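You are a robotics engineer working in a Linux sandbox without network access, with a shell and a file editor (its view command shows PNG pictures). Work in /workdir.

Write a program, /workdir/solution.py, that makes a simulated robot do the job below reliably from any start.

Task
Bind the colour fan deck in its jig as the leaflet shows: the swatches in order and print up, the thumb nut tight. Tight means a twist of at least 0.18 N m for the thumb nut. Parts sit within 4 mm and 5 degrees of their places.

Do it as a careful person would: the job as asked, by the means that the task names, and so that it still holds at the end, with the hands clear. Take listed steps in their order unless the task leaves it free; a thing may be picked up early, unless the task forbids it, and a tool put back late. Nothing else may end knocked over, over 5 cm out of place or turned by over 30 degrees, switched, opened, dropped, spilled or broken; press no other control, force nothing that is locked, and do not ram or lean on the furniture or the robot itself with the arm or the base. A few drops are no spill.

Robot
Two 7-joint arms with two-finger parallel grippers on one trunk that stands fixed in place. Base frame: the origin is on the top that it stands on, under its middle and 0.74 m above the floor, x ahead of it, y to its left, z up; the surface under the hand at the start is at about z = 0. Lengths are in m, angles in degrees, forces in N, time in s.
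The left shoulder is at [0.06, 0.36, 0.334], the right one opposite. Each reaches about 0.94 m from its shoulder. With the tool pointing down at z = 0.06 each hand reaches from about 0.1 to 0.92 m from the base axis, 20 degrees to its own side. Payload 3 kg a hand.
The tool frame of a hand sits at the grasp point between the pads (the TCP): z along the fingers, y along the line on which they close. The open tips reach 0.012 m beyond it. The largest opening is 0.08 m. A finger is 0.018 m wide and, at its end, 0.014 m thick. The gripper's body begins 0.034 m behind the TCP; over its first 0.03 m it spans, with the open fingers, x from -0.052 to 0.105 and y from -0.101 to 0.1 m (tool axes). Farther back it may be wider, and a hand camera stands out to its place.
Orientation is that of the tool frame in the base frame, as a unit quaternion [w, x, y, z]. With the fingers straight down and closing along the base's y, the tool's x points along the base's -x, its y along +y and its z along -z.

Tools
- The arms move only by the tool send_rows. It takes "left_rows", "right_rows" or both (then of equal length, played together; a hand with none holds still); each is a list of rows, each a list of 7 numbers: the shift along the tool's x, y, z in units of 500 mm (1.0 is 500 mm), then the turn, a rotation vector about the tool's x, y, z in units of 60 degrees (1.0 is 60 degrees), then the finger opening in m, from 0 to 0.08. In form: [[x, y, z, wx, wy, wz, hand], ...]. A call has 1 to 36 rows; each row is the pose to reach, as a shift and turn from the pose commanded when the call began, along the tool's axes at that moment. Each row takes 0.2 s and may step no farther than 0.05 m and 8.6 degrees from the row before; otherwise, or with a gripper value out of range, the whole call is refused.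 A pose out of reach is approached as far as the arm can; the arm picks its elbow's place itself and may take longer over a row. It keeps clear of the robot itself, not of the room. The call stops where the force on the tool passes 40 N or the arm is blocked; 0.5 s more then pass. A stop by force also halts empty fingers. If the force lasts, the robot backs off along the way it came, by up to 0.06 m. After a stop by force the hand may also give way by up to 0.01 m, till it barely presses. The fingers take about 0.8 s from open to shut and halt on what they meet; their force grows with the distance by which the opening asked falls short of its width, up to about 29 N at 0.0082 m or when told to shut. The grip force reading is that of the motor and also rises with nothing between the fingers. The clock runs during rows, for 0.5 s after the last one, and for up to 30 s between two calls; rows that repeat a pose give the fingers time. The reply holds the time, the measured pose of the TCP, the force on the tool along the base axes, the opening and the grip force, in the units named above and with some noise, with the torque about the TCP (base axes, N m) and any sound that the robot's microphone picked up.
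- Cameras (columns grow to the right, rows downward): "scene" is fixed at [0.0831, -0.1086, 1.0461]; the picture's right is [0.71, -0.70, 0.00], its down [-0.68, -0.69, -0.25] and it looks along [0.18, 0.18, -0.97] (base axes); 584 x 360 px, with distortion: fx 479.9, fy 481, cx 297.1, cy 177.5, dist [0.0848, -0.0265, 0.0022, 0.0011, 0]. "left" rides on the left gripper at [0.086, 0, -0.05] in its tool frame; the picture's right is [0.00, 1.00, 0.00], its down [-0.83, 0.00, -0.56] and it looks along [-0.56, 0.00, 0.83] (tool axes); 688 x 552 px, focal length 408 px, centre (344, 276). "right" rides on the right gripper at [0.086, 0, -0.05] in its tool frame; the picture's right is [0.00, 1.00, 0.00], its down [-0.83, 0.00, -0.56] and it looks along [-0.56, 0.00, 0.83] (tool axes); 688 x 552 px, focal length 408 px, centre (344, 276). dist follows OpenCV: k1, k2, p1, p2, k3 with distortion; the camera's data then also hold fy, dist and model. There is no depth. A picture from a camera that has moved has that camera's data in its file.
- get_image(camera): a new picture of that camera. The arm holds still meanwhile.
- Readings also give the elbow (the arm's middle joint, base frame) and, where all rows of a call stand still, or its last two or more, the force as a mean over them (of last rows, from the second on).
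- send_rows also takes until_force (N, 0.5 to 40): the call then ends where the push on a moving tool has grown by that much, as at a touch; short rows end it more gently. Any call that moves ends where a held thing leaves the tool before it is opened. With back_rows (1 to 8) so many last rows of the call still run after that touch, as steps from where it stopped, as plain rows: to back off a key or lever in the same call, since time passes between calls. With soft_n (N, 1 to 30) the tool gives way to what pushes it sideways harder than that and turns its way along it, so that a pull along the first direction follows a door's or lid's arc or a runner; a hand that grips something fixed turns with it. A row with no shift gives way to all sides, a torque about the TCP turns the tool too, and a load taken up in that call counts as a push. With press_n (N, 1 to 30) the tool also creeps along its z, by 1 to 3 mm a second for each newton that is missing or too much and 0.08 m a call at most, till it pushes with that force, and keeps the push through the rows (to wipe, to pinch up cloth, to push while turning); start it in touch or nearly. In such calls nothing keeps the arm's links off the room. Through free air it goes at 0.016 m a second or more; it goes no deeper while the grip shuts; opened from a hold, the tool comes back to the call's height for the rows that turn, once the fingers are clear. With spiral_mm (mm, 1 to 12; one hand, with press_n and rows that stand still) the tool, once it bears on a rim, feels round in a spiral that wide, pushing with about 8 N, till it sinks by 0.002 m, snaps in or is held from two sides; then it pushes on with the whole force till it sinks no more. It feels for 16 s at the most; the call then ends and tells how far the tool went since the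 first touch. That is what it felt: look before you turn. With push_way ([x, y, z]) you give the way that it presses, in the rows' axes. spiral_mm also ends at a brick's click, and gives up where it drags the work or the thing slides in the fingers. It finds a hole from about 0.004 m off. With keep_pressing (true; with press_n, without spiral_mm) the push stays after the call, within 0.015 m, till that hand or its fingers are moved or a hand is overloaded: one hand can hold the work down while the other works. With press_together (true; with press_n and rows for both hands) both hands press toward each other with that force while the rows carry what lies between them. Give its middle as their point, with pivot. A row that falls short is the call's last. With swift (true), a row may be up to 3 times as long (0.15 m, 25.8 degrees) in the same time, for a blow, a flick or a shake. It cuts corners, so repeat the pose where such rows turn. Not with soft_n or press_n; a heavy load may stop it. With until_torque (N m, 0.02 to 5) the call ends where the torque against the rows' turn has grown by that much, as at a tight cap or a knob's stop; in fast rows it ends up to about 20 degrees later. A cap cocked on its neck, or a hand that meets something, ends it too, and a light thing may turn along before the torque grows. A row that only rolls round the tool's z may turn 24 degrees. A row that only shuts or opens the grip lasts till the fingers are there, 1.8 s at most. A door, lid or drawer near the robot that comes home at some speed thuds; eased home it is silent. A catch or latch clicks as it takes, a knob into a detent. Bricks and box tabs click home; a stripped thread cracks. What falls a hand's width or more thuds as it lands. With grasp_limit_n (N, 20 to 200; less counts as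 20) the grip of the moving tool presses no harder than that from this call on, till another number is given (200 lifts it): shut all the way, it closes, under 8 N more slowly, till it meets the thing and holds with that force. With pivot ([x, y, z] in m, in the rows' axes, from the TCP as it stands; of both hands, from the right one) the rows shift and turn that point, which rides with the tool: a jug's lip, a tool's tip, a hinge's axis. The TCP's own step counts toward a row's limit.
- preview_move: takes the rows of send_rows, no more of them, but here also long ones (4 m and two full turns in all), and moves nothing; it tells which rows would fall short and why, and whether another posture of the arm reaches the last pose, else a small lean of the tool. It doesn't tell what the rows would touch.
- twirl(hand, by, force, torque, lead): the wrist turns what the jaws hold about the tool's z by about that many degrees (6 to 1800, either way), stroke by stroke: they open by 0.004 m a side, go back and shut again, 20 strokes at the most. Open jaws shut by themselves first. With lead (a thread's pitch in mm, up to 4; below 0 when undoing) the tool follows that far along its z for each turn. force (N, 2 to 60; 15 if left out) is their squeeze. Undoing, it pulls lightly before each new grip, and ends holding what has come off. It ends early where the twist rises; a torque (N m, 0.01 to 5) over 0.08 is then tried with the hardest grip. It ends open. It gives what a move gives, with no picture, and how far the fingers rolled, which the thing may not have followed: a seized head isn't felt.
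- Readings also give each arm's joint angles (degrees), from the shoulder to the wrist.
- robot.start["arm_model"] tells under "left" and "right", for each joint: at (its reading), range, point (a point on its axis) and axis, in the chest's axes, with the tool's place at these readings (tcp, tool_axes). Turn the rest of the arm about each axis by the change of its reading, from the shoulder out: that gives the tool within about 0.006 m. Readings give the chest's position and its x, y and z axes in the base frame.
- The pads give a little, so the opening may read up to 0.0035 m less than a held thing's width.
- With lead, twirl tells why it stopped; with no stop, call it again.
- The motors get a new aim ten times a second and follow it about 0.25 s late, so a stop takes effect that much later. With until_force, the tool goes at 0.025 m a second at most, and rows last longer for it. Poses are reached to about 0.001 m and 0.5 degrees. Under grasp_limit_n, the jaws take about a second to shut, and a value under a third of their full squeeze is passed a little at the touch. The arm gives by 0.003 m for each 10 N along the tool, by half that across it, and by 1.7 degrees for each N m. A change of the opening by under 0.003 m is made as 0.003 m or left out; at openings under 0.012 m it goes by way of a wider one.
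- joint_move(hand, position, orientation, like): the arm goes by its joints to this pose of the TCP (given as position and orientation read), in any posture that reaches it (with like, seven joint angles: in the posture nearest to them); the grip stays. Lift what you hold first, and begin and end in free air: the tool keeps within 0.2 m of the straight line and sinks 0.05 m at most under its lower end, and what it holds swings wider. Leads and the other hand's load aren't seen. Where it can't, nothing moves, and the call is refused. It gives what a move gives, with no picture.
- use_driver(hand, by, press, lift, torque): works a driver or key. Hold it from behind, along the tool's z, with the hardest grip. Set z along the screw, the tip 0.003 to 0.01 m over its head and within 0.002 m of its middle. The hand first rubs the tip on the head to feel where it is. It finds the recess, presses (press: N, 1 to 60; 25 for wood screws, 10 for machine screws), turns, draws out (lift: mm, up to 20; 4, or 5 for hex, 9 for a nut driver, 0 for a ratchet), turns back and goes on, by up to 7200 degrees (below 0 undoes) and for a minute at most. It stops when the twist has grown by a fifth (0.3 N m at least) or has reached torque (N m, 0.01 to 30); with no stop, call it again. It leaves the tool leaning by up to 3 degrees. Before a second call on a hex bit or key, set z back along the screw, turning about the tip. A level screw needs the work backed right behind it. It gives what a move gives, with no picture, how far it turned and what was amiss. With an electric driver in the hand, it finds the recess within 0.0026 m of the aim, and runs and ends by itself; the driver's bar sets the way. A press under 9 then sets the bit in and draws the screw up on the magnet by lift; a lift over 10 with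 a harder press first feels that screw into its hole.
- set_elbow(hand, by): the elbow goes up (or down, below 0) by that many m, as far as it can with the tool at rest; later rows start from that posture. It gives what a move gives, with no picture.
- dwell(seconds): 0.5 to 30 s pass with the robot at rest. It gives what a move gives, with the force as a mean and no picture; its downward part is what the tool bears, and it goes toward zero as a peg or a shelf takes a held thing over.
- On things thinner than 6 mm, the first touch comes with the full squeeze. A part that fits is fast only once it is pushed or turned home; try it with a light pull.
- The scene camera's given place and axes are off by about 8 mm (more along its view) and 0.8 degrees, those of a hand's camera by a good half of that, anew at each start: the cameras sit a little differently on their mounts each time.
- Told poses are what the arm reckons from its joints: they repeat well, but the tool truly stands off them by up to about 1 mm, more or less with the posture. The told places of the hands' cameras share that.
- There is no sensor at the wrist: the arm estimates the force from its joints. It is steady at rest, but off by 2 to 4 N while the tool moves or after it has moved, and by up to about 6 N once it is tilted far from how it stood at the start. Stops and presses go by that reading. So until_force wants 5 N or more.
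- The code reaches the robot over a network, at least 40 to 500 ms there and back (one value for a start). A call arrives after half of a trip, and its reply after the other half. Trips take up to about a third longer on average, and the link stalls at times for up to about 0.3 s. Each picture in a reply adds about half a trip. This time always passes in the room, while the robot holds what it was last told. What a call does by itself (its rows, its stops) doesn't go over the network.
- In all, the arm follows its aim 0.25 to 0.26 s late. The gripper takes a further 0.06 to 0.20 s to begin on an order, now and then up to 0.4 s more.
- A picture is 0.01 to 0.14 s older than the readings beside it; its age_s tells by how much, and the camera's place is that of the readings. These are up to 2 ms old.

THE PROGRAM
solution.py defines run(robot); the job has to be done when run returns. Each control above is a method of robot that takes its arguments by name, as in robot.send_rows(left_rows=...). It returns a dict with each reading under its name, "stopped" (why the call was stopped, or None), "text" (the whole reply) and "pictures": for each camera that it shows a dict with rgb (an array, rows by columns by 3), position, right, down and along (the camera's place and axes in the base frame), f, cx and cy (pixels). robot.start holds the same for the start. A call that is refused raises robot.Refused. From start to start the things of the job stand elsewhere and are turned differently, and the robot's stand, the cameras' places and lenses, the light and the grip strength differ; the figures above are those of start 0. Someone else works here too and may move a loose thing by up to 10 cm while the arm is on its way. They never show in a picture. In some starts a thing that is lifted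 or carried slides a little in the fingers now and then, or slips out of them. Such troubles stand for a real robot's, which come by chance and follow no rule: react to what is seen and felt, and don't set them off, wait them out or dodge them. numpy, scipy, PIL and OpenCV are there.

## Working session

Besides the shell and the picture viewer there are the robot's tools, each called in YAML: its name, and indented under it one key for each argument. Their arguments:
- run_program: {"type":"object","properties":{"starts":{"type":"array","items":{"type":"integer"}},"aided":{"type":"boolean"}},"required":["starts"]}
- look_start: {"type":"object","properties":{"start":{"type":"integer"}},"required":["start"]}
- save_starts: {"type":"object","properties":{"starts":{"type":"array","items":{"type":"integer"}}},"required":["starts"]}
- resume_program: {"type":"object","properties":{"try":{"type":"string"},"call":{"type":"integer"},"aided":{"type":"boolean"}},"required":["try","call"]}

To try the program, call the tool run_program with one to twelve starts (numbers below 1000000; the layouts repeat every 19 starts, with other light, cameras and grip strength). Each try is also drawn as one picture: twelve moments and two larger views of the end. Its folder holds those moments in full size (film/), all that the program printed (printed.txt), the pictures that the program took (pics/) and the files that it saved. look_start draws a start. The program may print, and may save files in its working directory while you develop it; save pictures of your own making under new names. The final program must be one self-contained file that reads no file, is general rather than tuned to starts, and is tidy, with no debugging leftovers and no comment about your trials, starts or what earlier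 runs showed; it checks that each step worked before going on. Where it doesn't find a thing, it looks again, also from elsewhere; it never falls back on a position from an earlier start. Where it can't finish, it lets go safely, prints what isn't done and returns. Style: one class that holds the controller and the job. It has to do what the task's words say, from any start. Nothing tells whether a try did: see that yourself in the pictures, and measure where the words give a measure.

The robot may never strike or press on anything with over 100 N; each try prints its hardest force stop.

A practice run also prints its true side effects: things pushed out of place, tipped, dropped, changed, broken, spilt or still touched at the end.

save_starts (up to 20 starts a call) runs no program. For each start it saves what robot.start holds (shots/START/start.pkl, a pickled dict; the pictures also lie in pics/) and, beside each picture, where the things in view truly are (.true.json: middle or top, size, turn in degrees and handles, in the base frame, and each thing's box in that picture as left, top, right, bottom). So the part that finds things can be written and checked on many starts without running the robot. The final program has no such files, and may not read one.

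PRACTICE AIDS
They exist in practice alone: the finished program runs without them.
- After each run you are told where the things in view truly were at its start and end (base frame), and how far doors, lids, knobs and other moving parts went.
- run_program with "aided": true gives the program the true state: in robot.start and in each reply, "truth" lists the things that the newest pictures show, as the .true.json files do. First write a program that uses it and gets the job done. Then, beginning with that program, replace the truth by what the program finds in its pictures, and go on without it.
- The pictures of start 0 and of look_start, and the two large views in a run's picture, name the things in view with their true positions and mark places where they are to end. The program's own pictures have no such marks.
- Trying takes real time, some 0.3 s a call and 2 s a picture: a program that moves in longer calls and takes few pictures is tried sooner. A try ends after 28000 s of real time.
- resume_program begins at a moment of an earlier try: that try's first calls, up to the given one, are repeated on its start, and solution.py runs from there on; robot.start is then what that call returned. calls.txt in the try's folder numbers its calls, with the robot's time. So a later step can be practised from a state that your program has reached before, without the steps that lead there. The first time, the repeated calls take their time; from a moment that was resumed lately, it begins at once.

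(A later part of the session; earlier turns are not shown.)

```bash
cd /workdir/dev; ls; sed -n 1,420p main.py
```

```text
base.py
build.py
ed.py
fix0r.npy
hooks.py
l.sh
log.sh
main.py
mont.py
offline.py
reach.pkl
replay.py
show.sh
t.py
t_grasp.py
t_hand.py
t_jig.py
t_reach.py
t_reach2.py
t_survey.py
truth.pkl
util.py
v.sh
vis.py
x_body.py
x_nut.py
x_nut2.py
x_reach.py
x_spiral.py
x_touch.py
"""Binds the colour fan deck in its jig: back cover, swatches, front cover, collar, thumb nut.

Poses are 4 x 4 matrices. A part's frame sits on its top face at the middle of its hole (or at
the foot of its post), z up out of the print, x toward the far end. The jig's frame sits on the
table under its middle, x pointing away from the label.
"""
from contextlib import suppress
from itertools import islice, product
from types import SimpleNamespace

import cv2
import numpy as np
from numpy.linalg import inv, norm
from scipy import ndimage
from scipy.optimize import least_squares
from scipy.spatial.transform import Rotation

HANDS = ("left", "right")

# The parts in the leaflet's order: name, shape and colour (in a light that shows the table as WOOD).
PARTS = (
    ("back cover", "cover", (72, 69, 67)),
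    ("purple swatch", "strip", (110, 72, 128)),
    ("blue swatch", "strip", (76, 92, 167)),
    ("teal swatch", "strip", (53, 130, 125)),
    ("green swatch", "strip", (106, 168, 80)),
    ("yellow swatch", "strip", (228, 188, 54)),
    ("orange swatch", "strip", (207, 109, 49)),
    ("red swatch", "strip", (207, 74, 67)),
    ("pink swatch", "strip", (209, 130, 148)),
    ("front cover", "strip", (244, 230, 214)),
    ("spacer collar", "collar", (140, 135, 128)),
    ("thumb nut", "nut", (150, 105, 30)),
)
WOOD = np.array([160.0, 125.0, 90.0])
JIG_COLOUR = (100, 72, 52)

# Sizes in m.
NEAR_END, FAR_END, HALF_WIDTH = -0.015, 0.110, 0.020
MIDDLE = (NEAR_END + FAR_END) / 2
PLATE = (NEAR_END, FAR_END, -HALF_WIDTH, HALF_WIDTH)
POST_LENGTH = 0.057
THICKNESS = {"cover": 0.004, "strip": 0.004, "collar": 0.009, "nut": 0.013}
GRIP_WIDTH = {"cover": 0.008, "strip": 0.040, "collar": 0.019, "nut": 0.026}
SPARE_OPENING = {"cover": 0.022, "strip": 0.008, "collar": 0.009, "nut": 0.009}
RINGS = {"collar": (0.0045, 0.0095), "nut": (0.0042, 0.0131)}
PRINT_BOX = (0.076, 0.101, -0.014, 0.010)
POST_CORNERS = tuple(product((-0.0045, 0.0045), (-0.0045, 0.0045), (0, POST_LENGTH)))
JIG_BOX = (-0.084, 0.084, -0.039, 0.039)
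JIG_BED = (-0.0625, 0.0625, -0.014, 0.014)
JIG_LABEL = (-0.0835, -0.0745, -0.0222, 0.0222)
JIG_SCREWS = tuple(product((-0.076, 0.076), (-0.031, 0.031)))
JIG_PINS = ((-0.048, 0.025, 0.028), (-0.048, -0.025, 0.028), (-0.0675, 0, 0.028),
            (0.0675, 0, 0.028), (0.045, 0.0255, 0.067), (0.045, -0.0255, 0.067))
JIG_BASE_TOP, JIG_BED_TOP, SCREW_TOP, SCREW_RADIUS = 0.008, 0.018, 0.009, 0.0032
POST_TOP = JIG_BED_TOP + THICKNESS["cover"] + POST_LENGTH
BOARD_TOP, RIB_TOP, SWATCH_TOP = 0.005, 0.014, 0.018
FINGERTIP = 0.012

WORKSPACE = (-0.02, 0.66, -0.66, 0.90)
CELL = 0.005
NEAREST_LEAFLET, LEAFLET_DEPTH = 0.455, 0.2
CARRY_HEIGHT = 0.112
SWING_ROOM = 0.045
THREAD_PITCH, THREAD_LEAD_IN = 1.25, 0.0045
NUT_TORQUE, PROOF_TORQUE = 0.3, 0.2
READY, PARKED = (25.0, -20, 0, 130, 0, 70, 0), (-20.0, -25, 0, 70, 0, 110, 0)

# Offsets (mm) at which a part is offered to the post in turn; the camera is least sure along its own side.
PROBES = ((0, 0), (1.4, 0), (-1.4, 0), (0, 0), (2.8, 0), (-2.8, 0),
          *product((0.7, -0.7, 2.1, -2.1), (1.2, -1.2)), (4, 0), (-4, 0), (0, 2.4), (0, -2.4))

# How far a pose may be from its guess: mm along and degrees about its own axes.
FLAT = (30, 30, 0.1, 0.1, 0.1, 20)
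LOOSE = (30, 30, 10, 8, 8, 20)
FIXED = (3, 3, 0.05, 0.02, 0.02, 0.5)


class Setback(Exception):
    """A step did not work; the part has to be found and taken again."""


class OutOfReach(Setback):
    """An arm does not get to a pose; nothing has been disturbed."""


def frame(at=(0, 0, 0), yaw=0.0, pitch=0.0, roll=0.0):
    pose = np.eye(4)
    pose[:3, :3] = Rotation.from_euler("ZYX", [yaw, pitch, roll], degrees=True).as_matrix()
    pose[:3, 3] = at
    return pose


def downward(at, yaw=0.0, lean=0.0):
    """A tool pose with the fingers down and the camera on the -x side; lean < 0 raises the camera."""
    return frame(at, yaw, 180 - lean)


def nudge(change):
    """The small motion given as mm along and degrees about three axes."""
    pose = np.eye(4)
    pose[:3, :3] = cv2.Rodrigues(np.radians(change[3:]))[0]
    pose[:3, 3] = np.divide(change[:3], 1000)
    return pose


def raised(pose, by):
    return frame((0, 0, by)) @ pose


def carry(pose, points):
    return np.asarray(points) @ pose[:3, :3].T + pose[:3, 3]


def yaw_of(pose):
    return np.degrees(np.arctan2(pose[1, 0], pose[0, 0]))


def tilt_of(pose):
    return np.degrees(np.arccos(np.clip(pose[2, 2], -1, 1)))


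def gap(first, second):
    """Distance (m) and angle (degrees) between two poses."""
    step = inv(first) @ second
    return norm(step[:3, 3]), np.degrees(Rotation.from_matrix(step[:3, :3]).magnitude())


def patch(box, z, rows, columns):
    """A grid of points on a level rectangle."""
    return np.array(list(product(np.linspace(*box[:2], rows), np.linspace(*box[2:], columns), [z])))


def spokes(count):
    angle = np.arange(count) * 2 * np.pi / count
    return np.c_[np.cos(angle), np.sin(angle), np.zeros(count)]


def within(x, y, box, margin=0.0):
    return (x > box[0] - margin) & (x < box[1] + margin) & (y > box[2] - margin) & (y < box[3] + margin)


def best_of(scored):
    return max(scored, key=lambda item: item[1])


def hue_gap(rgb, colour):
    """How far colours are apart, whatever their brightness."""
    rgb, colour = np.asarray(rgb, np.float32) + 1, np.asarray(colour, np.float32) + 1
    return norm(rgb / rgb.sum(-1, keepdims=True) - colour / colour.sum(), axis=-1)


class FanDeckBinder:
    """Controls the two arms and does the job."""

    def __init__(self, robot):
        self.robot = robot
        self.reading = robot.start
        self.arm = {hand: {key: np.array(value) for key, value in robot.start["arm_model"][hand].items()}
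                    for hand in HANDS}
        self.aim = {hand: self.tool(hand) for hand in HANDS}
        self.opening = dict.fromkeys(HANDS, 0.08)
        self.held = dict.fromkeys(HANDS)
        self.mount = {hand: inv(self.tool(hand)) @ self.told_camera(robot.start["pictures"][hand])
                      for hand in HANDS}
        self.mount_error = {hand: np.eye(4) for hand in HANDS}
        self.gain = dict.fromkeys(HANDS)
        self.parts = [SimpleNamespace(name=name, shape=shape, colour=colour, pose=None, in_hand=None, grasp=None,
                                      view=None, taken_from=None, done=False) for name, shape, colour in PARTS]
        self.jig = SimpleNamespace(name="jig", shape="jig", colour=JIG_COLOUR, pose=None, done=True)
        self.jig_seen_by = {}
        self.post = np.array([-MIDDLE, 0.0])
        self.slots = []
        self.clutter = None
        self.frontier = np.full(round((WORKSPACE[3] - WORKSPACE[2]) / CELL), NEAREST_LEAFLET)
        self.random = np.random.default_rng(0)

    # ------------------------------------------------------------------ kinematics

    def chain(self, hand, angles):
        """Joint points, joint axes and tool poses for rows of joint angles."""
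        arm = self.arm[hand]
        turn = np.tile(np.eye(3), (len(angles), 1, 1))
        shift = np.tile(self.reading["chest position"], (len(angles), 1))
        points, axes = [], []
        for axis, point, angle in zip(arm["axis"], arm["point"], np.radians(angles - arm["at"]).T):
            cross = np.cross(np.eye(3), axis / norm(axis))
            points.append(turn @ point + shift)
            axes.append(turn @ axis)
            angle = angle[:, None, None]
            turn = turn @ (np.eye(3) + np.sin(angle) * cross + (1 - np.cos(angle)) * (cross @ cross))
            shift = points[-1] - turn @ point
        tools = np.tile(np.eye(4), (len(angles), 1, 1))
        tools[:, :3, :3] = turn @ Rotation.from_matrix(arm["tool_axes"].T).as_matrix()
        tools[:, :3, 3] = turn @ arm["tcp"] + shift
        return np.stack(points, 1), np.stack(axes, 1), tools

    def solve(self, hand, goals, angles, rounds):
        """Joint angles that reach the goals from the given ones, and whether each does."""
        low, high = self.arm[hand]["range"].T + [[1], [-1]]
        for _ in range(rounds):
            points, axes, tools = self.chain(hand, angles)
            twist = Rotation.from_matrix(goals[:, :3, :3] @ tools[:, :3, :3].mT).as_rotvec()
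            miss = np.c_[goals[:, :3, 3] - tools[:, :3, 3], 0.25 * twist]
            jacobian = np.concatenate([np.cross(axes, tools[:, None, :3, 3] - points), 0.25 * axes], 2)
            ease = np.clip(np.minimum(angles - low, high - angles) / 12, 0.05, 1)[..., None]
            step = ease * jacobian @ np.linalg.solve(
                jacobian.mT @ (ease * jacobian) + 1e-4 * np.eye(6), miss[..., None])
            step = np.degrees(step[..., 0])
            angles = np.clip(angles + step / np.maximum(1, abs(step).max(1, keepdims=True) / 25), low, high)
        return angles, norm(miss, axis=1) < 5e-4

    def balls(self, hand, angles):
        """The arm as balls: middles and radii; 0-1 are the shoulder, 9 and on the wrist and hand."""
        points, axes, tools = self.chain(hand, angles)
        shoulder, upper, elbow, wrist = (points[:, i] for i in (0, 2, 3, 4))
        forearm = wrist + axes[:, 4] * ((elbow - wrist) * axes[:, 4]).sum(1, keepdims=True)
        balls = [(shoulder + side * axes[:, 1], 0.075) for side in (-0.065, 0.065)]
        balls += [(shoulder + part * (upper - shoulder), 0.06) for part in (0.4, 0.7)]
        balls += [(elbow + side * axes[:, 3], 0.065) for side in (-0.05, 0.05)]
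        balls += [(forearm + part * (wrist - forearm), 0.06) for part in (0.25, 0.5, 0.75)]
        balls += [(wrist + side * axes[:, 5], 0.045) for side in (-0.06, 0.02)]
        on_tool = [((0, 0, z), 0.046) for z in (-0.13, -0.18, -0.23)]
        on_tool += [((0, y, -0.065), 0.03) for y in (-0.075, 0.075)]
        on_tool += [((0, 0, -0.08), 0.053), ((0.092, 0, -0.058), 0.02), ((0, 0, 0), FINGERTIP)]
        part = self.held[hand]
        if part is not None:
            on_tool += [(corner, 0.001) for corner in carry(part.in_hand, self.corners(part))]
        balls += [(tools[:, :3, :3] @ np.array(at) + tools[:, :3, 3], radius) for at, radius in on_tool]
        return np.stack([ball[0] for ball in balls], 1), np.array([ball[1] for ball in balls])

    def clearances(self, hand, angles, other_angles=None):
        """For each posture, the room to the robot itself, above the work and before the leaflets."""
        middles, radii = self.balls(hand, angles)
        x, y, z = np.moveaxis(middles, 2, 0)

        def column(at_x, at_y, radius, top):
            return np.hypot(np.maximum(np.hypot(x - at_x, y - at_y) - radius, 0), np.maximum(z - top, 0)) - radii

        room = [column(0.02 - 0.24 * z, 0, 0.035, np.inf), column(-0.01, 0, 0.06, 0.125)]
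        for arm, size in product(self.arm.values(), ((0.103, 0.16), (0.063, 0.334))):
            room.append(column(*arm["point"][0, :2], *size)[:, 7:])
        others = [(middles[:, :3], radii[:3], 9)]
        if other_angles is not None:
            others.append((*self.balls(self.other(hand), other_angles[None]), 0))
        for centres, sizes, first in others:
            apart = norm(middles[:, first:, None] - centres[:, None], axis=3)
            room.append((apart - sizes).min(2) - radii[first:])
        wall = max(self.frontier.min(), NEAREST_LEAFLET) + LEAFLET_DEPTH
        ahead = np.minimum((self.free_up_to(y) + 0.58 * z - x) * 0.86, wall - x) - radii
        return np.c_[np.concatenate(room, 1).min(1), (z - radii).min(1) - 0.092, ahead.min(1)]

    def free_up_to(self, y):
        """The x at which the leaflets, which lean away from the robot, stand on the table."""
        return self.frontier[np.clip(np.int32((y - WORKSPACE[2]) / CELL), 0, len(self.frontier) - 1)]

    def postures(self, hand, lows, highs):
        """For pairs of a low and a high tool pose: the best posture at the high one, and its cost."""
        inward = 1 if hand == "right" else -1
        away = np.array(lows)[:, :2, 3] - self.arm[hand]["point"][0, :2]
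        seeds = np.array([(-0.6 * swing, 10 - 0.4 * abs(swing), swing, 125, wrist, 45, roll)
                          for swing, wrist in ((0, 0), (60, 40), (-60, -40), (100, 100), (-100, -100))
                          for roll in (-150, -45, 60)])
        angles = np.tile(seeds, (len(lows), 1))
        angles[:, 0] += np.repeat(inward * np.degrees(np.arctan2(away[:, 1], away[:, 0])), len(seeds))
        low, high = self.arm[hand]["range"].T
        cost = np.zeros(len(angles))
        for goals, rounds, nearest in ((lows, 30, -0.025), (highs, 10, 0.0)):
            before = angles
            angles, reached = self.solve(hand, np.repeat(goals, len(seeds), 0), angles, rounds)
            spare = np.minimum(np.minimum(angles - low, high - angles).min(1), angles[:, 3] - 30)
            room, _, ahead = self.clearances(hand, angles).T
            cost = np.maximum(cost, np.where(reached & (room > -0.015) & (ahead > nearest), 0, np.inf)
                              + np.maximum(0.015 - ahead, 0) / 0.015
                              + (np.maximum(16 - spare, 0) / 8) ** 2
                              + (np.maximum(0.025 - room, 0) / 0.015) ** 2
                              + (abs(angles[:, 2]) + abs(angles[:, 4])) / 120)
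        cost += np.maximum(abs(angles - before).max(1) - 35, 0) / 10
        best = cost.reshape(len(lows), -1).argmin(1) + np.arange(len(lows)) * len(seeds)
        return angles[best], cost[best]

    # ---------------------------------------------------------------------- motion

    @staticmethod
    def other(hand):
        return HANDS[1 - HANDS.index(hand)]

    def tool(self, hand):
        pose = frame(self.reading[hand + "_position"])
        pose[:3, :3] = Rotation.from_quat(self.reading[hand + "_orientation"], scalar_first=True).as_matrix()
        return pose

    def joints(self, hand):
        return np.array(self.reading[hand + "_joint angles"])

    def check_hold(self, hand):
        part = self.held[hand]
        if part is None:
            return
        part.pose = self.tool(hand) @ part.in_hand
        if abs(self.reading[hand + "_opening"] - GRIP_WIDTH[part.shape]) > 0.004:
            self.held[hand] = None
            raise Setback(f"the {part.name} is not between the fingers")

    def row(self, hand, pose):
        step = inv(self.aim[hand]) @ pose
        turn = Rotation.from_matrix(step[:3, :3]).as_rotvec(degrees=True)
        return np.r_[step[:3, 3] / 0.5, turn / 60]

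    def in_reach(self, hand, *poses):
        rows = [[*self.row(hand, pose).tolist(), self.opening[hand]] for pose in poses]
        return "fall short" not in self.robot.preview_move(**{hand + "_rows": rows})["text"]

    def move(self, hand, goal, stride=0.03, rest=1, **options):
        """Moves the tool in a straight line. Returns False where something stopped it."""
        start, whole = self.aim[hand], self.row(hand, goal)
        length, angle = gap(start, goal)
        count = int(np.clip(np.ceil(max(length / stride, angle / 8)), 1, 36 - rest))
        shares = np.minimum(np.arange(1, count + rest + 1) / count, 1)
        rows = [[*(whole * share).tolist(), self.opening[hand]] for share in shares]
        self.reading = self.robot.send_rows(**{hand + "_rows": rows}, **options)
        self.aim[hand] = goal
        if self.reading["stopped"] and length > 1e-4:
            share = (self.tool(hand) - start)[:3, 3] @ (goal - start)[:3, 3] / length ** 2
            self.aim[hand] = start @ nudge(whole * share * np.repeat([500, 60], 3))
        off, turned = gap(self.aim[hand], self.tool(hand))
        if off > 0.004 or turned > 2:
            self.aim[hand] = self.tool(hand)
        self.check_hold(hand)
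        return not self.reading["stopped"] and off <= 0.004

    def settle(self, hand, goal):
        """Moves the tool and takes out what it is left short."""
        self.move(hand, goal, 0.015, rest=2)
        for _ in range(3):
            miss = (goal - self.tool(hand))[:3, 3]
            if norm(miss) < 0.0011:
                break
            self.aim[hand] = frame(-0.5 * miss) @ self.aim[hand]
            self.move(hand, goal, rest=2)

    def set_fingers(self, hand, opening):
        self.opening[hand] = float(opening)
        self.move(hand, self.aim[hand], rest=3)

    def let_go(self, hand):
        part, self.held[hand] = self.held[hand], None
        self.set_fingers(hand, GRIP_WIDTH[part.shape] + 0.012)

    def rise(self, hand):
        """Lifts the hand and what it holds straight up until they are above the work."""
        lack = -self.clearances(hand, self.joints(hand)[None])[0, 1]
        if lack > 0:
            self.move(hand, raised(self.aim[hand], lack + 0.01), 0.02)

    def find_way(self, hand, goal):
        """Postures that lead to the goal clear of the robot, the work, the leaflets and the wall."""
        start, beside = self.joints(hand), self.joints(self.other(hand))
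        needed = np.minimum(self.clearances(hand, np.array([start, goal]), beside).min(0), (SWING_ROOM, 0.004, 0.004))
        shares = np.linspace(0, 1, 16)[:, None]
        low, high = self.arm[hand]["range"].T
        best = (np.inf, None)
        for spread, count in ((0, 1), (8, 80), (20, 200), (45, 500)):
            vias = start + (goal - start) * self.random.uniform(0.25, 0.75, (count, 1, 1))
            vias = np.clip(vias + self.random.normal(0, spread, (count, 1, 7)), low + 1, high - 1)
            ways = np.concatenate([start + (vias - start) * shares, vias + (goal - vias) * shares], 1)
            room = self.clearances(hand, ways.reshape(-1, 7), beside).reshape(count, -1, 3)
            lack = np.maximum(needed - 0.004 - room.min(1), 0).max(1)
            pick = np.argmin(1e6 * lack + norm(np.diff(ways, axis=1), axis=2).sum(1))
            if lack[pick] < best[0]:
                best = (lack[pick], [vias[pick, 0], goal] if spread else [goal])
            if best[0] == 0:
                break
        if best[0] > 0.008:
            raise OutOfReach(f"there is no clear way for the {hand} arm")
        return best[1]

    def swing(self, hand, goal):
        """Turns the joints evenly to a posture, in pieces that are nearly straight."""
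        start = self.joints(hand)
        way = self.chain(hand, np.linspace(start, goal, 9))[2][:, :3, 3]
        bulge = norm(way - np.linspace(way[0], way[-1], 9), axis=1).max()
        pieces = 1 + int(max(abs(goal - start)[:6].max() / 70, np.sqrt(bulge / 0.1)))
        for angles in np.linspace(start, goal, pieces + 1)[1:]:
            before, pose = self.tool(hand), self.chain(hand, angles[None])[2][0]
            quaternion = Rotation.from_matrix(pose[:3, :3]).as_quat(scalar_first=True)
            self.reading = self.robot.joint_move(hand=hand, position=pose[:3, 3].tolist(),
                                                 orientation=quaternion.tolist(), like=angles.tolist())
            arrived = not self.reading["stopped"] and gap(pose, self.tool(hand))[0] < 0.006
            self.aim[hand] = pose if arrived else self.tool(hand)
            self.check_hold(hand)
            if self.reading["stopped"]:
                back = (before - self.aim[hand])[:3, 3]
                self.move(hand, frame(back * 0.04 / max(norm(back), 0.04)) @ self.aim[hand], 0.005)
                raise Setback(f"the {hand} arm was stopped on its way")

    def roomy(self, hand, angles):
        """The nearest posture toward the table's middle that leaves room for a swing of the arm."""
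        pose = self.chain(hand, angles[None])[2][0]
        goals = np.array([frame(share * (0.4 - pose[0, 3], -pose[1, 3], 0)) @ pose
                          for share in np.linspace(0, 0.6, 9)[:, None]])
        options, reached = self.solve(hand, goals, np.tile(angles, (len(goals), 1)), 15)
        room, _, ahead = self.clearances(hand, options, self.joints(self.other(hand))).T
        return options[np.argmax(np.minimum(room, SWING_ROOM) + (reached & (ahead >= min(ahead[0], 0))))]

    def glide(self, hand, angles):
        """Moves the tool straight to where a posture has it."""
        pose = self.chain(hand, angles[None])[2][0]
        if gap(pose, self.tool(hand))[0] > 0.008 and not self.move(hand, pose, 0.02):
            raise OutOfReach(f"the {hand} arm stops short")

    def travel(self, hand, goal):
        """Takes the arm through free air to a posture, if need be by way of its ready one."""
        if abs(goal - self.joints(hand)).max() < 1:
            return
        self.rise(hand)
        with suppress(OutOfReach):
            self.glide(hand, self.roomy(hand, self.joints(hand)))
        for stops in ([goal], [np.array(READY), goal]):
            with suppress(self.robot.Refused, OutOfReach):
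```

```bash
cd /workdir/dev; sed -n 420,900p main.py
```

```text
            with suppress(self.robot.Refused, OutOfReach):
                for stop in stops:
                    for corner in self.find_way(hand, self.roomy(hand, stop)):
                        self.swing(hand, corner)
                break
        else:
            raise OutOfReach(f"the {hand} arm finds no way")
        self.glide(hand, goal)

    def park(self, hand, work=None):
        """Raises an arm out of the way, its narrow side toward work that is close to its foot."""
        posture = np.array(PARKED)
        parked = abs(posture - self.joints(hand))[1:].max() < 15
        away = np.ones(2) if work is None else work[:2] - self.arm[hand]["point"][0, :2]
        if norm(away) < 0.3:
            posture[0] = np.degrees(np.arctan2(away[1], away[0])) * (1 if hand == "right" else -1)
        if not parked:
            self.travel(hand, posture)
        elif norm(away) < 0.3 and abs(posture[0] - self.joints(hand)[0]) > 15:
            with suppress(Setback):
                self.travel(hand, posture)

    def go_above(self, hand, lows, highs, penalties=0.0):
        """Goes to the easiest of the high poses from which its low one is in reach; returns which."""
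        angles, cost = self.postures(hand, lows, highs)
        cost = cost + penalties + abs(angles - self.joints(hand)).max(1) / 300
        for pick in np.argsort(cost)[:min(4, np.isfinite(cost).sum())]:
            self.park(self.other(hand), lows[pick][:3, 3] if lows[pick][2, 3] < 0.25 else None)
            with suppress(OutOfReach):
                self.travel(hand, angles[pick])
                if lows is highs or self.in_reach(hand, highs[pick], lows[pick]):
                    return pick
        raise OutOfReach(f"the {hand} arm does not reach")

    # ---------------------------------------------------------------------- cameras

    @staticmethod
    def told_camera(picture):
        pose = frame(picture["position"])
        pose[:3, :3] = Rotation.from_matrix(np.c_[picture["right"], picture["down"], picture["along"]]).as_matrix()
        return pose

    def camera(self, view):
        return view.told @ self.mount_error[view.hand]

    def project(self, view, points, camera=None):
        local = carry(inv(self.camera(view) if camera is None else camera), points)
        return local[..., :2] / np.maximum(local[..., 2:], 0.005) * view.focal + view.centre

    @staticmethod
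    def sample(image, pixels):
        values = cv2.remap(image, np.float32(pixels).reshape(len(pixels), -1, 2), None, cv2.INTER_LINEAR)
        return values.reshape(pixels.shape[:-1] + image.shape[2:])

    def blot(self, mask, view, points, border=7):
        """Clears the mask where the body with these corners is seen."""
        pixels = np.clip(self.project(view, points), -9000, 9000)
        hull = cv2.convexHull(np.int32(pixels.round()))
        cv2.fillConvexPoly(mask, hull, 0)
        cv2.polylines(mask, [hull], True, 0, border)

    def look(self, hand):
        """Takes a picture, balanced so that the table has the colour WOOD."""
        picture = self.robot.get_image(camera=hand)["pictures"][hand]
        told = self.told_camera(picture)
        view = SimpleNamespace(hand=hand, told=told, tool=told @ inv(self.mount[hand]), focal=picture["f"],
                               centre=np.array([picture["cx"], picture["cy"]]), rgb=np.float32(picture["rgb"]),
                               opening=self.reading[hand + "_opening"])
        view.clear = np.zeros(view.rgb.shape[:2], np.float32)
        view.clear[5:-5, 5:-5] = 1
        for side in (-1, 1):
            finger = [(x, side * (view.opening / 2 + y), z) for x in (-0.0105, 0.0105)
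                      for y, z in ((0, 0.008), (0.015, 0.008), (0, -0.034), (0.03, -0.034))]
            self.blot(view.clear, view, carry(view.tool, finger))
        if self.gain[hand] is None:
            seen = view.rgb[::4, ::4].reshape(-1, 3)
            wood = WOOD
            for tolerance in (0.06, 0.03, 0.02):
                wood = np.median(seen[hue_gap(seen, wood) < tolerance], 0)
            self.gain[hand] = np.float32(WOOD / wood)
        view.rgb *= self.gain[hand]
        return view

    def look_at(self, hand, point, distance, yaws=(0,), leans=(-34,)):
        """Takes a picture of a point from whichever of the given sides is easiest."""
        poses = [downward((0, 0, 0), yaw, lean) for lean in leans for yaw in yaws]
        poses = [frame(point - carry(pose @ self.mount[hand], (0, -0.1 * distance, distance))) @ pose
                 for pose in poses]
        self.go_above(hand, poses, poses)
        if self.held[hand] is None:
            self.opening[hand] = 0.08
        self.move(hand, self.aim[hand])
        return self.look(hand)

    def top_view(self, view, z, step, box=WORKSPACE):
        """The picture laid onto a level plane: colours, where they are valid, and the points."""
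        x, y = np.meshgrid(np.arange(*box[:2], step), np.arange(*box[2:], step), indexing="ij")
        points = np.stack([x, y, np.full_like(x, z)], -1)
        pixels = self.project(view, points)
        valid = self.sample(view.clear, pixels) > 0.99
        crop = (ndimage.find_objects(np.uint8(valid)) or [np.s_[:2, :2]])[0]
        return self.sample(cv2.GaussianBlur(view.rgb, (0, 0), 0.8), pixels[crop]), valid[crop], points[crop]

    # ----------------------------------------------------------------- fitting poses

    @staticmethod
    def corners(thing):
        if thing.shape == "jig":
            return np.array(list(product(JIG_BOX[:2], JIG_BOX[2:], (0, JIG_BED_TOP))))
        if thing.shape in RINGS:
            rim = spokes(8) * RINGS[thing.shape][1]
            return np.r_[rim, rim - (0, 0, THICKNESS[thing.shape])]
        return np.array(list(product((NEAR_END, FAR_END), (-HALF_WIDTH, HALF_WIDTH), (-THICKNESS["strip"], 0))))

    @staticmethod
    def outline(shape, eye):
        """A shape as seen from the eye: edge points, directions out of its face, points on the face."""
        def rectangle(box, top, bottom, out):
            for axis, end in product((0, 1), (0, 1)):
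                normal = np.eye(3)[axis] * (2 * end - 1)
                first, last = box[2 - 2 * axis:4 - 2 * axis]
                points = np.empty((int(np.clip((last - first) / 0.002, 6, 32)), 3))
                points[:, axis] = box[2 * axis + end]
                points[:, 1 - axis] = np.linspace(first + 0.002, last - 0.002, len(points))
                points[:, 2] = bottom if (eye - points[0])[axis] * normal[axis] > 0 else top
                yield points, np.tile(out * normal, (len(points), 1))

        def circle(middle, radius, out, count):
            return middle + radius * spokes(count), out * spokes(count)

        if shape == "jig":
            edges = [circle((x, y, SCREW_TOP), SCREW_RADIUS, -1, 12) for x, y in JIG_SCREWS]
            edges += rectangle(JIG_LABEL, JIG_BASE_TOP, JIG_BASE_TOP, -1)
            face = patch((-0.068, 0.068, -0.034, 0.034), JIG_BASE_TOP, 30, 2)
        elif shape in RINGS:
            inner, outer = RINGS[shape]
            edges = [circle(0, inner, -1, 32), circle(0, outer, 1, 32)]
            face = spokes(24) * (inner + outer) / 2
        else:
            edges = list(rectangle(PLATE, 0, -THICKNESS[shape], 1))
            face = patch((NEAR_END + 0.004, FAR_END - 0.004, -0.016, 0.016), 0, 24, 5)
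        return np.concatenate([edge[0] for edge in edges]), np.concatenate([edge[1] for edge in edges]), face

    def visible(self, thing, view):
        """Where in the picture nothing known stands before the thing."""
        mask = view.clear.copy()
        held = self.held[view.hand]
        if held is not None and held is not thing:
            self.blot(mask, view, carry(view.tool @ held.in_hand, self.corners(held)))
        if thing.shape == "jig":
            for part in self.parts:
                if part is not held and part.pose is not None and (part.done or part.shape == "cover"):
                    self.blot(mask, view, carry(part.pose, self.corners(part)))
        elif thing.done and thing.shape != "cover":
            post = carry(self.parts[0].pose, POST_CORNERS)
            self.blot(mask, view, np.maximum(post, (-1, -1, thing.pose[2, 3])), 1)
        return mask

    def find_edges(self, thing, pose, view, mask, reach):
        """Looks across each expected edge for the place where the face's colour ends."""
        points, outward, face = self.outline(thing.shape, (inv(pose) @ self.camera(view))[:3, 3])
        face = self.project(view, carry(pose, face))
        face = face[self.sample(mask, face) > 0.99]
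        pixels = self.project(view, carry(pose, points))
        shown = self.sample(mask, pixels) > 0.99
        if len(face) < 4 or not shown.any():
            return None
        points, outward, pixels = points[shown], outward[shown], pixels[shown]
        along = self.project(view, carry(pose, points + 1e-4 * np.cross(outward, (0, 0, 1)))) - pixels
        along /= norm(along, axis=1, keepdims=True)
        across = along[:, ::-1] * (1, -1)
        out = self.project(view, carry(pose, points + 1e-4 * outward)) - pixels
        across *= np.sign((out * across).sum(1, keepdims=True))

        colours = self.sample(view.rgb, face)
        if thing.shape == "strip":
            colours = colours[hue_gap(colours, thing.colour) < 0.6 * hue_gap(WOOD, thing.colour)]
            if len(colours) < 4:
                return None
        colour = np.median(colours, 0)
        offsets = np.arange(-reach - 5, reach + 5.1, 0.5)
        lines = pixels[:, None] + across[:, None] * offsets[:, None]
        change = np.mean([self.sample(view.rgb, lines + side * along[:, None]) for side in (-1.5, 0, 1.5)], 0) - colour
        if thing.shape == "strip":
            # Shading changes only the brightness, so the side faces count with the top.
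            change -= 0.85 * (change @ colour)[..., None] * colour / (colour @ colour)
        change = norm(change, axis=2)
        slope = 2 * ndimage.gaussian_filter1d(change, 2, axis=1, order=1)
        peaks = (slope >= np.roll(slope, 1, 1)) & (slope > np.roll(slope, -1, 1)) & (abs(offsets) <= reach)
        merit = peaks * (self.sample(mask, lines) > 0.99) * slope / (1 + (np.roll(change, 7, 1) / 20) ** 2)
        merit /= 1 + (offsets / (1.5 * reach)) ** 2
        best, rows = np.clip(merit.argmax(1), 1, len(offsets) - 2), np.arange(len(points))
        before, peak, after = (slope[rows, best + k] for k in (-1, 0, 1))
        offset = offsets[best] + 0.25 * (before - after) / np.minimum(before - 2 * peak + after, -1e-6)
        found = merit[rows, best] > 1.2
        return SimpleNamespace(view=view, points=points[found], across=across[found], expected=len(points),
                               pixels=(pixels + across * offset[:, None])[found])

    def misfit(self, edges, pose, camera=None):
        """How many pixels each found edge lies from where the pose puts it."""
        return ((self.project(edges.view, carry(pose, edges.points), camera) - edges.pixels) * edges.across).sum(1)

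    def fit(self, thing, guess, views, spread, reaches=(12, 6, 3), about=None):
        """Fits a thing's edges to pictures. Returns its pose and the share of edges that agree."""
        masks = [self.visible(thing, view) for view in views]
        about, change = guess if about is None else about, np.zeros(6)
        offset = inv(about) @ guess

        def errors(trial):
            pose = about @ nudge(trial) @ offset
            return np.concatenate([self.misfit(edges, pose) for edges in found] + [trial / spread])

        for reach in reaches:
            found = [self.find_edges(thing, about @ nudge(change) @ offset, view, mask, reach)
                     for view, mask in zip(views, masks)]
            found = [edges for edges in found if edges is not None]
            if sum(len(edges.points) for edges in found) < 16:
                return guess, 0.0
            change = self.minimise(errors, change, reach / 5)
        agreeing = (abs(errors(change)[:-6]) < 1.2).sum()
        return about @ nudge(change) @ offset, agreeing / sum(edges.expected for edges in found)

    @staticmethod
    def minimise(errors, values, scale):
        """Least squares that discounts stray edges; the last errors are one prior for each value."""
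        def loss(squares):
            rho = np.array([np.log1p(squares), 1 / (1 + squares), np.zeros_like(squares)])
            rho[0, -len(values):], rho[1, -len(values):] = squares[-len(values):], 1
            return rho

        return least_squares(errors, values, loss=loss, f_scale=scale, max_nfev=20, ftol=1e-4).x

    def calibrate(self, hand):
        """Finds how the camera really sits on the hand, by circling over a swatch on its ribs."""
        swatches = [part for part in self.parts[1:9] if part.pose is not None]
        foot = self.arm[hand]["point"][0, :2]
        swatches.sort(key=lambda part: abs(norm(self.middle(part)[:2] - foot) - 0.52)
                      + abs(self.middle(part)[0] - 0.32))
        for part in swatches[:4]:
            stations = [downward(self.middle(part) + (0, y, z), yaw) for y, z, yaw in
                        ((0, 0.2, 0), (0, 0.095, -80), (0.05, 0.095, 0), (-0.05, 0.095, 0), (0, 0.095, 80))]
            try:
                self.go_above(hand, stations[2:3], stations[:1])
            except Setback:
                continue
            views = []
            for station in stations:
                if self.in_reach(hand, station):
                    self.move(hand, station, rest=2)
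                    views.append(self.look(hand))
            if len(views) >= 4 and self.fit_mount(part, views):
                return
            self.mount_error[hand] = np.eye(4)
        raise Setback(f"the {hand} camera could not be calibrated")

    def fit_mount(self, part, views):
        """Fits the camera's seat and a level swatch together. Returns whether the pictures agree."""
        guess = self.fit(part, self.spot(part, views[0])[0], views[:1], FLAT)[0]
        guess = frame((*guess[:2, 3], SWATCH_TOP), yaw_of(guess))
        values, spread = np.zeros(12), (4, 4, 4, 0.5, 0.5, 0.5, 30, 30, 0.05, 0.02, 0.02, 20)

        def errors(trial):
            mount, pose = nudge(trial[:6]), guess @ nudge(trial[6:])
            return np.concatenate([self.misfit(edges, pose, edges.view.told @ mount) for edges in found]
                                  + [trial / spread])

        for reach in (36, 18, 8, 3):
            found = [self.find_edges(part, guess @ nudge(values[6:]), view, view.clear, reach) for view in views]
            found = [edges for edges in found if edges is not None]
            values = self.minimise(errors, values, reach / 5)
            self.mount_error[views[0].hand] = nudge(values[:6])
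        return (abs(errors(values)) < 1.2).sum() > 78 * len(views)

    # ---------------------------------------------------------------- finding things

    @staticmethod
    def middle(part):
        return carry(part.pose, (MIDDLE if part.shape in ("strip", "cover") else 0, 0, 0))

    @staticmethod
    def likeness(thing, rgb):
        """From 1 where a colour is the thing's to 0 where it is not."""
        light = rgb.sum(-1) / sum(thing.colour)
        off = hue_gap(rgb, thing.colour)
        if thing.shape == "jig":
            return np.clip((1.5 - light) / 0.3, 0, 1) * np.clip((0.08 - off) / 0.03, 0, 1)
        if thing.shape == "cover":
            return np.clip((1.6 - light) / 0.4, 0, 1) * np.clip((0.075 - off) / 0.04, 0, 1)
        rivals = [WOOD, JIG_COLOUR] + [colour for _, _, colour in PARTS[1:10] if colour != thing.colour]
        rival = np.min([hue_gap(rgb, colour) for colour in rivals], 0)
        return np.clip(0.5 + (rival - off) / 0.04, 0, 1) * np.clip((light - 0.4) / 0.15, 0, 1)

    @staticmethod
    def match(evidence, points, step, pattern, radius, yaws, allowed=1):
        """Slides and turns a pattern over a map; returns the best pose and its score, 1 at most."""
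        axis = np.arange(-int(radius / step), int(radius / step) + 1) * step
        x, y = np.meshgrid(axis, axis, indexing="ij")
        best = (np.eye(4), -np.inf)
        for yaw in yaws:
            cos, sin = np.cos(np.radians(yaw)), np.sin(np.radians(yaw))
            kernel = np.float32(pattern(x * cos + y * sin, y * cos - x * sin))
            scores = allowed * cv2.filter2D(np.float32(evidence), -1, kernel / abs(kernel).sum(),
                                            borderType=cv2.BORDER_CONSTANT)
            if scores.max() > best[1]:
                best = (frame(points[np.unravel_index(scores.argmax(), scores.shape)], yaw), scores.max())
        return best

    def colours(self, view, pose, points, mask=None):
        """The colours seen at those of a thing's points that are in view."""
        pixels = self.project(view, carry(pose, points))
        return self.sample(view.rgb, pixels)[self.sample(view.clear if mask is None else mask, pixels) > 0.99]

    def lettering(self, view, pose, mask=None):
        """The contrast where a plate in this pose has its lettering."""
        seen = self.colours(view, pose, patch(PRINT_BOX, 0, 30, 30), mask)
        if len(seen) < 150:
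            return np.nan
        dark, light = np.percentile(seen.mean(1), (8, 92))
        return (light - dark) / (light + 1)

    def right_way_round(self, part, pose, views):
        """Of a plate's pose and the one turned end for end, the one with the hole or post in place."""
        trials = (pose, pose @ frame((2 * MIDDLE, 0, 0), 180))

        def evidence(trial, view):
            if part.shape == "cover":
                mask = view.clear.copy()
                for either in trials:
                    self.blot(mask, view, carry(either, POST_CORNERS))
                return np.nan_to_num(self.lettering(view, trial, mask) - 0.35)
            hole, around = (self.colours(view, trial, spokes(16) * radius) for radius in (0.0022, 0.009))
            if len(around) < 16:
                return 0.0
            face = np.median(around, 0)
            return np.percentile(norm(hole - face, axis=1), 25) - np.percentile(norm(around - face, axis=1), 85)

        return max(trials, key=lambda trial: sum(evidence(trial, view) for view in views))

    def blobs(self, thing, view, z, shape, box=WORKSPACE):
        """Poses and scores (up to 1) of rectangles in the thing's colour, the likeliest first."""
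        rgb, valid, points = self.top_view(view, z, 0.003, box)
        evidence = (2 * ndimage.grey_closing(self.likeness(thing, rgb), 3) - 1) * valid
        while True:
            pose, score = self.match(evidence, points, 0.003,
                                     lambda x, y: 2.0 * within(x, y, shape) - within(x, y, shape, 0.011),
                                     np.hypot(shape[1], shape[3]) + 0.017, range(-90, 90, 5))
            yield pose, score
            evidence[norm(points - pose[:3, 3], axis=2) < 0.04] = -1

    def spot(self, part, view, box=WORKSPACE):
        """The likeliest rough pose of a plate in one picture, and its score."""
        shape = (NEAR_END - MIDDLE, FAR_END - MIDDLE, -HALF_WIDTH, HALF_WIDTH)
        pose, score = next(self.blobs(part, view, SWATCH_TOP, shape, box))
        return pose @ frame((-MIDDLE, 0, 0)), score

    def spot_jig(self, view):
        """Poses, with scores, of the dark boards that have the jig's screws and label."""
        def fittings(x, y):
            screws = sum(np.hypot(x - a, y - b) < SCREW_RADIUS for a, b in JIG_SCREWS)
            bright, rim = 3.0 * screws + within(x, y, JIG_LABEL), within(x, y, JIG_BOX) & (abs(x) > 0.066)
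            return bright - rim * bright.sum() / rim.sum()

        for pose, score in islice(self.blobs(self.jig, view, JIG_BASE_TOP, JIG_BOX), 3):
            if score < 0.25:
                return
            rgb, valid, points = self.top_view(view, JIG_BASE_TOP, 0.001, self.around(pose[:3, 3], 0.12))
            yaws = [yaw_of(pose) + half + turn for half in (0, 180) for turn in range(-8, 9)]
            pose = self.match(np.minimum(rgb[..., 2], 160) * valid, points, 0.001, fittings, 0.094, yaws,
                              norm(points - pose[:3, 3], axis=2) < 0.025)[0]
            pose, share = best_of(self.fit(self.jig, pose @ frame((0, 0, -JIG_BASE_TOP), half), [view],
                                           (5, 5, 5, 0.1, 0.1, 1), (3, 2)) for half in (0, 180))
            if share > 0.6:
                yield frame((*pose[:2, 3], 0), yaw_of(pose)), share + score

    @staticmethod
    def around(point, radius):
        return point[0] - radius, point[0] + radius, point[1] - radius, point[1] + radius

    def spot_rings(self, part, view, z, box=WORKSPACE):
        """Rough poses of what looks like this ring, with scores: a dark hole in an even, round face."""
        inner, outer = RINGS[part.shape]
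        rgb, valid, points = self.top_view(view, z, 0.001, box)
        light = np.log(rgb.mean(-1) + 10)
        pit = ndimage.gaussian_filter(light, 5) - ndimage.gaussian_filter(light, 2)
        pits = (pit == ndimage.maximum_filter(pit, 9)) & (pit > 0.08) & (ndimage.minimum_filter(valid, 15) > 0)
        found = []
        for point in points[pits & (points[..., 0] < self.free_up_to(points[..., 1]) + 0.04)]:
            hole, face, inside, outside = (self.sample(view.rgb, self.project(view, point + spokes(24) * radius))
                                           for radius in (inner / 3, (inner + outer) / 2, outer - 0.002, outer + 0.003))
            colour = np.median(face, 0)
            depth = 1 - hole.mean() / (np.percentile(face.mean(1), 15) + 1)
            uneven = np.percentile(norm(np.r_[face, inside] - colour, axis=1), 80) / norm(colour + 1)
            rim = np.percentile(hue_gap(outside, colour) + 0.15 * (1 - outside.mean(1) / colour.mean()).clip(0), 25)
            # Glare on the metal washes its hue out.
            strange = (colour.max() < 240) * hue_gap(colour, part.colour) / (hue_gap(colour, WOOD) + 0.01)
            score = np.clip([depth / 0.4, rim / 0.04, 1.5 - uneven / 0.3, 2 - strange], 0, 1).prod()
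            if score > 0.5:
                pose, share = self.fit(part, frame(point), [view], (3, 3, 1, 0.1, 0.1, 0.01), (4, 2))
                if score * share > 0.5:
                    found.append((pose, score * share))
        return found

    def sightings(self, thing, views):
        """Poses where the pictures show the thing, the most credible first."""
        found = []
        for view in views:
            if thing.shape in RINGS:
                found += self.spot_rings(thing, view, THICKNESS[thing.shape] + 0.002)
                found += self.spot_rings(thing, view, self.seat(thing)[2, 3], self.around(self.jig.pose[:3, 3], 0.08))
            elif thing.shape == "jig":
                found += self.spot_jig(view)
            else:
                pose, score = self.spot(thing, view)
                if score > 0.35:
                    pose, share = self.fit(thing, pose, [view], FLAT, (8, 4, 3))
                    found.append((self.right_way_round(thing, pose, [view]), score * (0.5 + share)))
        if thing.shape in RINGS:
            found = [(pose, score + 0.3 * sum(other for at, other in found if gap(pose, at)[0] < 0.008))
                     for pose, score in found]
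        poses = []
        for pose, score in sorted(found, key=lambda item: -item[1]):
            if all(gap(pose, kept)[0] > 0.015 for kept in poses):
                poses.append(pose)
        return poses

    def survey(self, shift=0.0):
        """Pictures of the whole table from above."""
        stations = (("right", 0.24, -0.08), ("right", 0.40, -0.36), ("right", 0.42, -0.10),
                    ("left", 0.24, 0.18), ("left", 0.42, 0.16), ("left", 0.36, 0.52))
        return [self.look_at(hand, np.array([x - shift, y + shift, 0]), 0.46) for hand, x, y in stations]

    def note_places(self, views):
        """Notes where the plates and the jig are; the back cover may hide some of the jig."""
        for thing in [part for part in self.parts if part.shape not in RINGS] + [self.jig]:
            thing.pose = next(iter(self.sightings(thing, views)), None)

    def map_clutter(self, views):
        """Maps the heights up to which something foreign to the job may stand, and the leaflets' foot."""
        x, y = np.meshgrid(np.arange(*WORKSPACE[:2], CELL), np.arange(*WORKSPACE[2:], CELL), indexing="ij")
        levels = np.arange(0.02, 0.121, 0.01)
        taken, seen = np.ones((len(levels), *x.shape), bool), np.zeros((len(levels), *x.shape), bool)
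        for view in views:
            foreign = np.float32(hue_gap(cv2.GaussianBlur(view.rgb, (0, 0), 1.5), WOOD) > 0.06)
            for thing in [self.jig] + self.parts:
                if thing.pose is not None:
                    self.blot(foreign, view, carry(thing.pose, self.corners(thing)))
            foreign = ndimage.grey_closing(ndimage.grey_opening(foreign, 7), 9)
            for level, z in enumerate(levels):
                pixels = self.project(view, np.stack([x, y, np.full_like(x, z)], -1))
                valid = self.sample(view.clear, pixels) > 0.99
                taken[level] &= ~valid | (self.sample(foreign, pixels) > 0.5)
                seen[level] |= valid
        self.clutter = ndimage.maximum_filter(((taken & seen) * levels[:, None, None]).max(0), 3)
        bulky = ndimage.uniform_filter(np.float32(taken[0] & (x > NEAREST_LEAFLET)), 11) > 0.55
        self.frontier = ndimage.minimum_filter1d(np.where(bulky, x, 0.64).min(0), 25) - 0.015

    def views_of(self, point, distance, sides, count):
        """That many pictures of a point, from the first sides that the handier arm can look from."""
        for hand in sorted(HANDS, key=lambda hand: abs(norm(point[:2] - self.arm[hand]["point"][0, :2]) - 0.52)):
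            views = []
            for yaws, leans in sides:
                with suppress(OutOfReach):
                    views.append(self.look_at(hand, point, distance, yaws, leans))
                if len(views) == count:
                    return views
        raise OutOfReach("neither camera gets a view")

    def measure(self, part, guess, views):
        """The part's pose from close pictures, or None where they do not show it near the guess."""
        if part.shape in RINGS:
            found = [item for view in views
                     for item in self.spot_rings(part, view, guess[2, 3], self.around(guess[:3, 3], 0.13))]
            if not found:
                return None
            start = max(found, key=lambda item: item[1] - 5 * gap(item[0], guess)[0])[0]
            pose, share = self.fit(part, start, views, (10, 10, 6, 2, 2, 0.1), (8, 6, 4, 3))
            return pose if share > 0.5 else None
        start, score = self.spot(part, views[-1], self.around(guess[:3, 3], 0.22))
        if score < 0.3:
            return None
        pose, share = self.fit(part, start, views, LOOSE, (16, 8, 4, 3))
```

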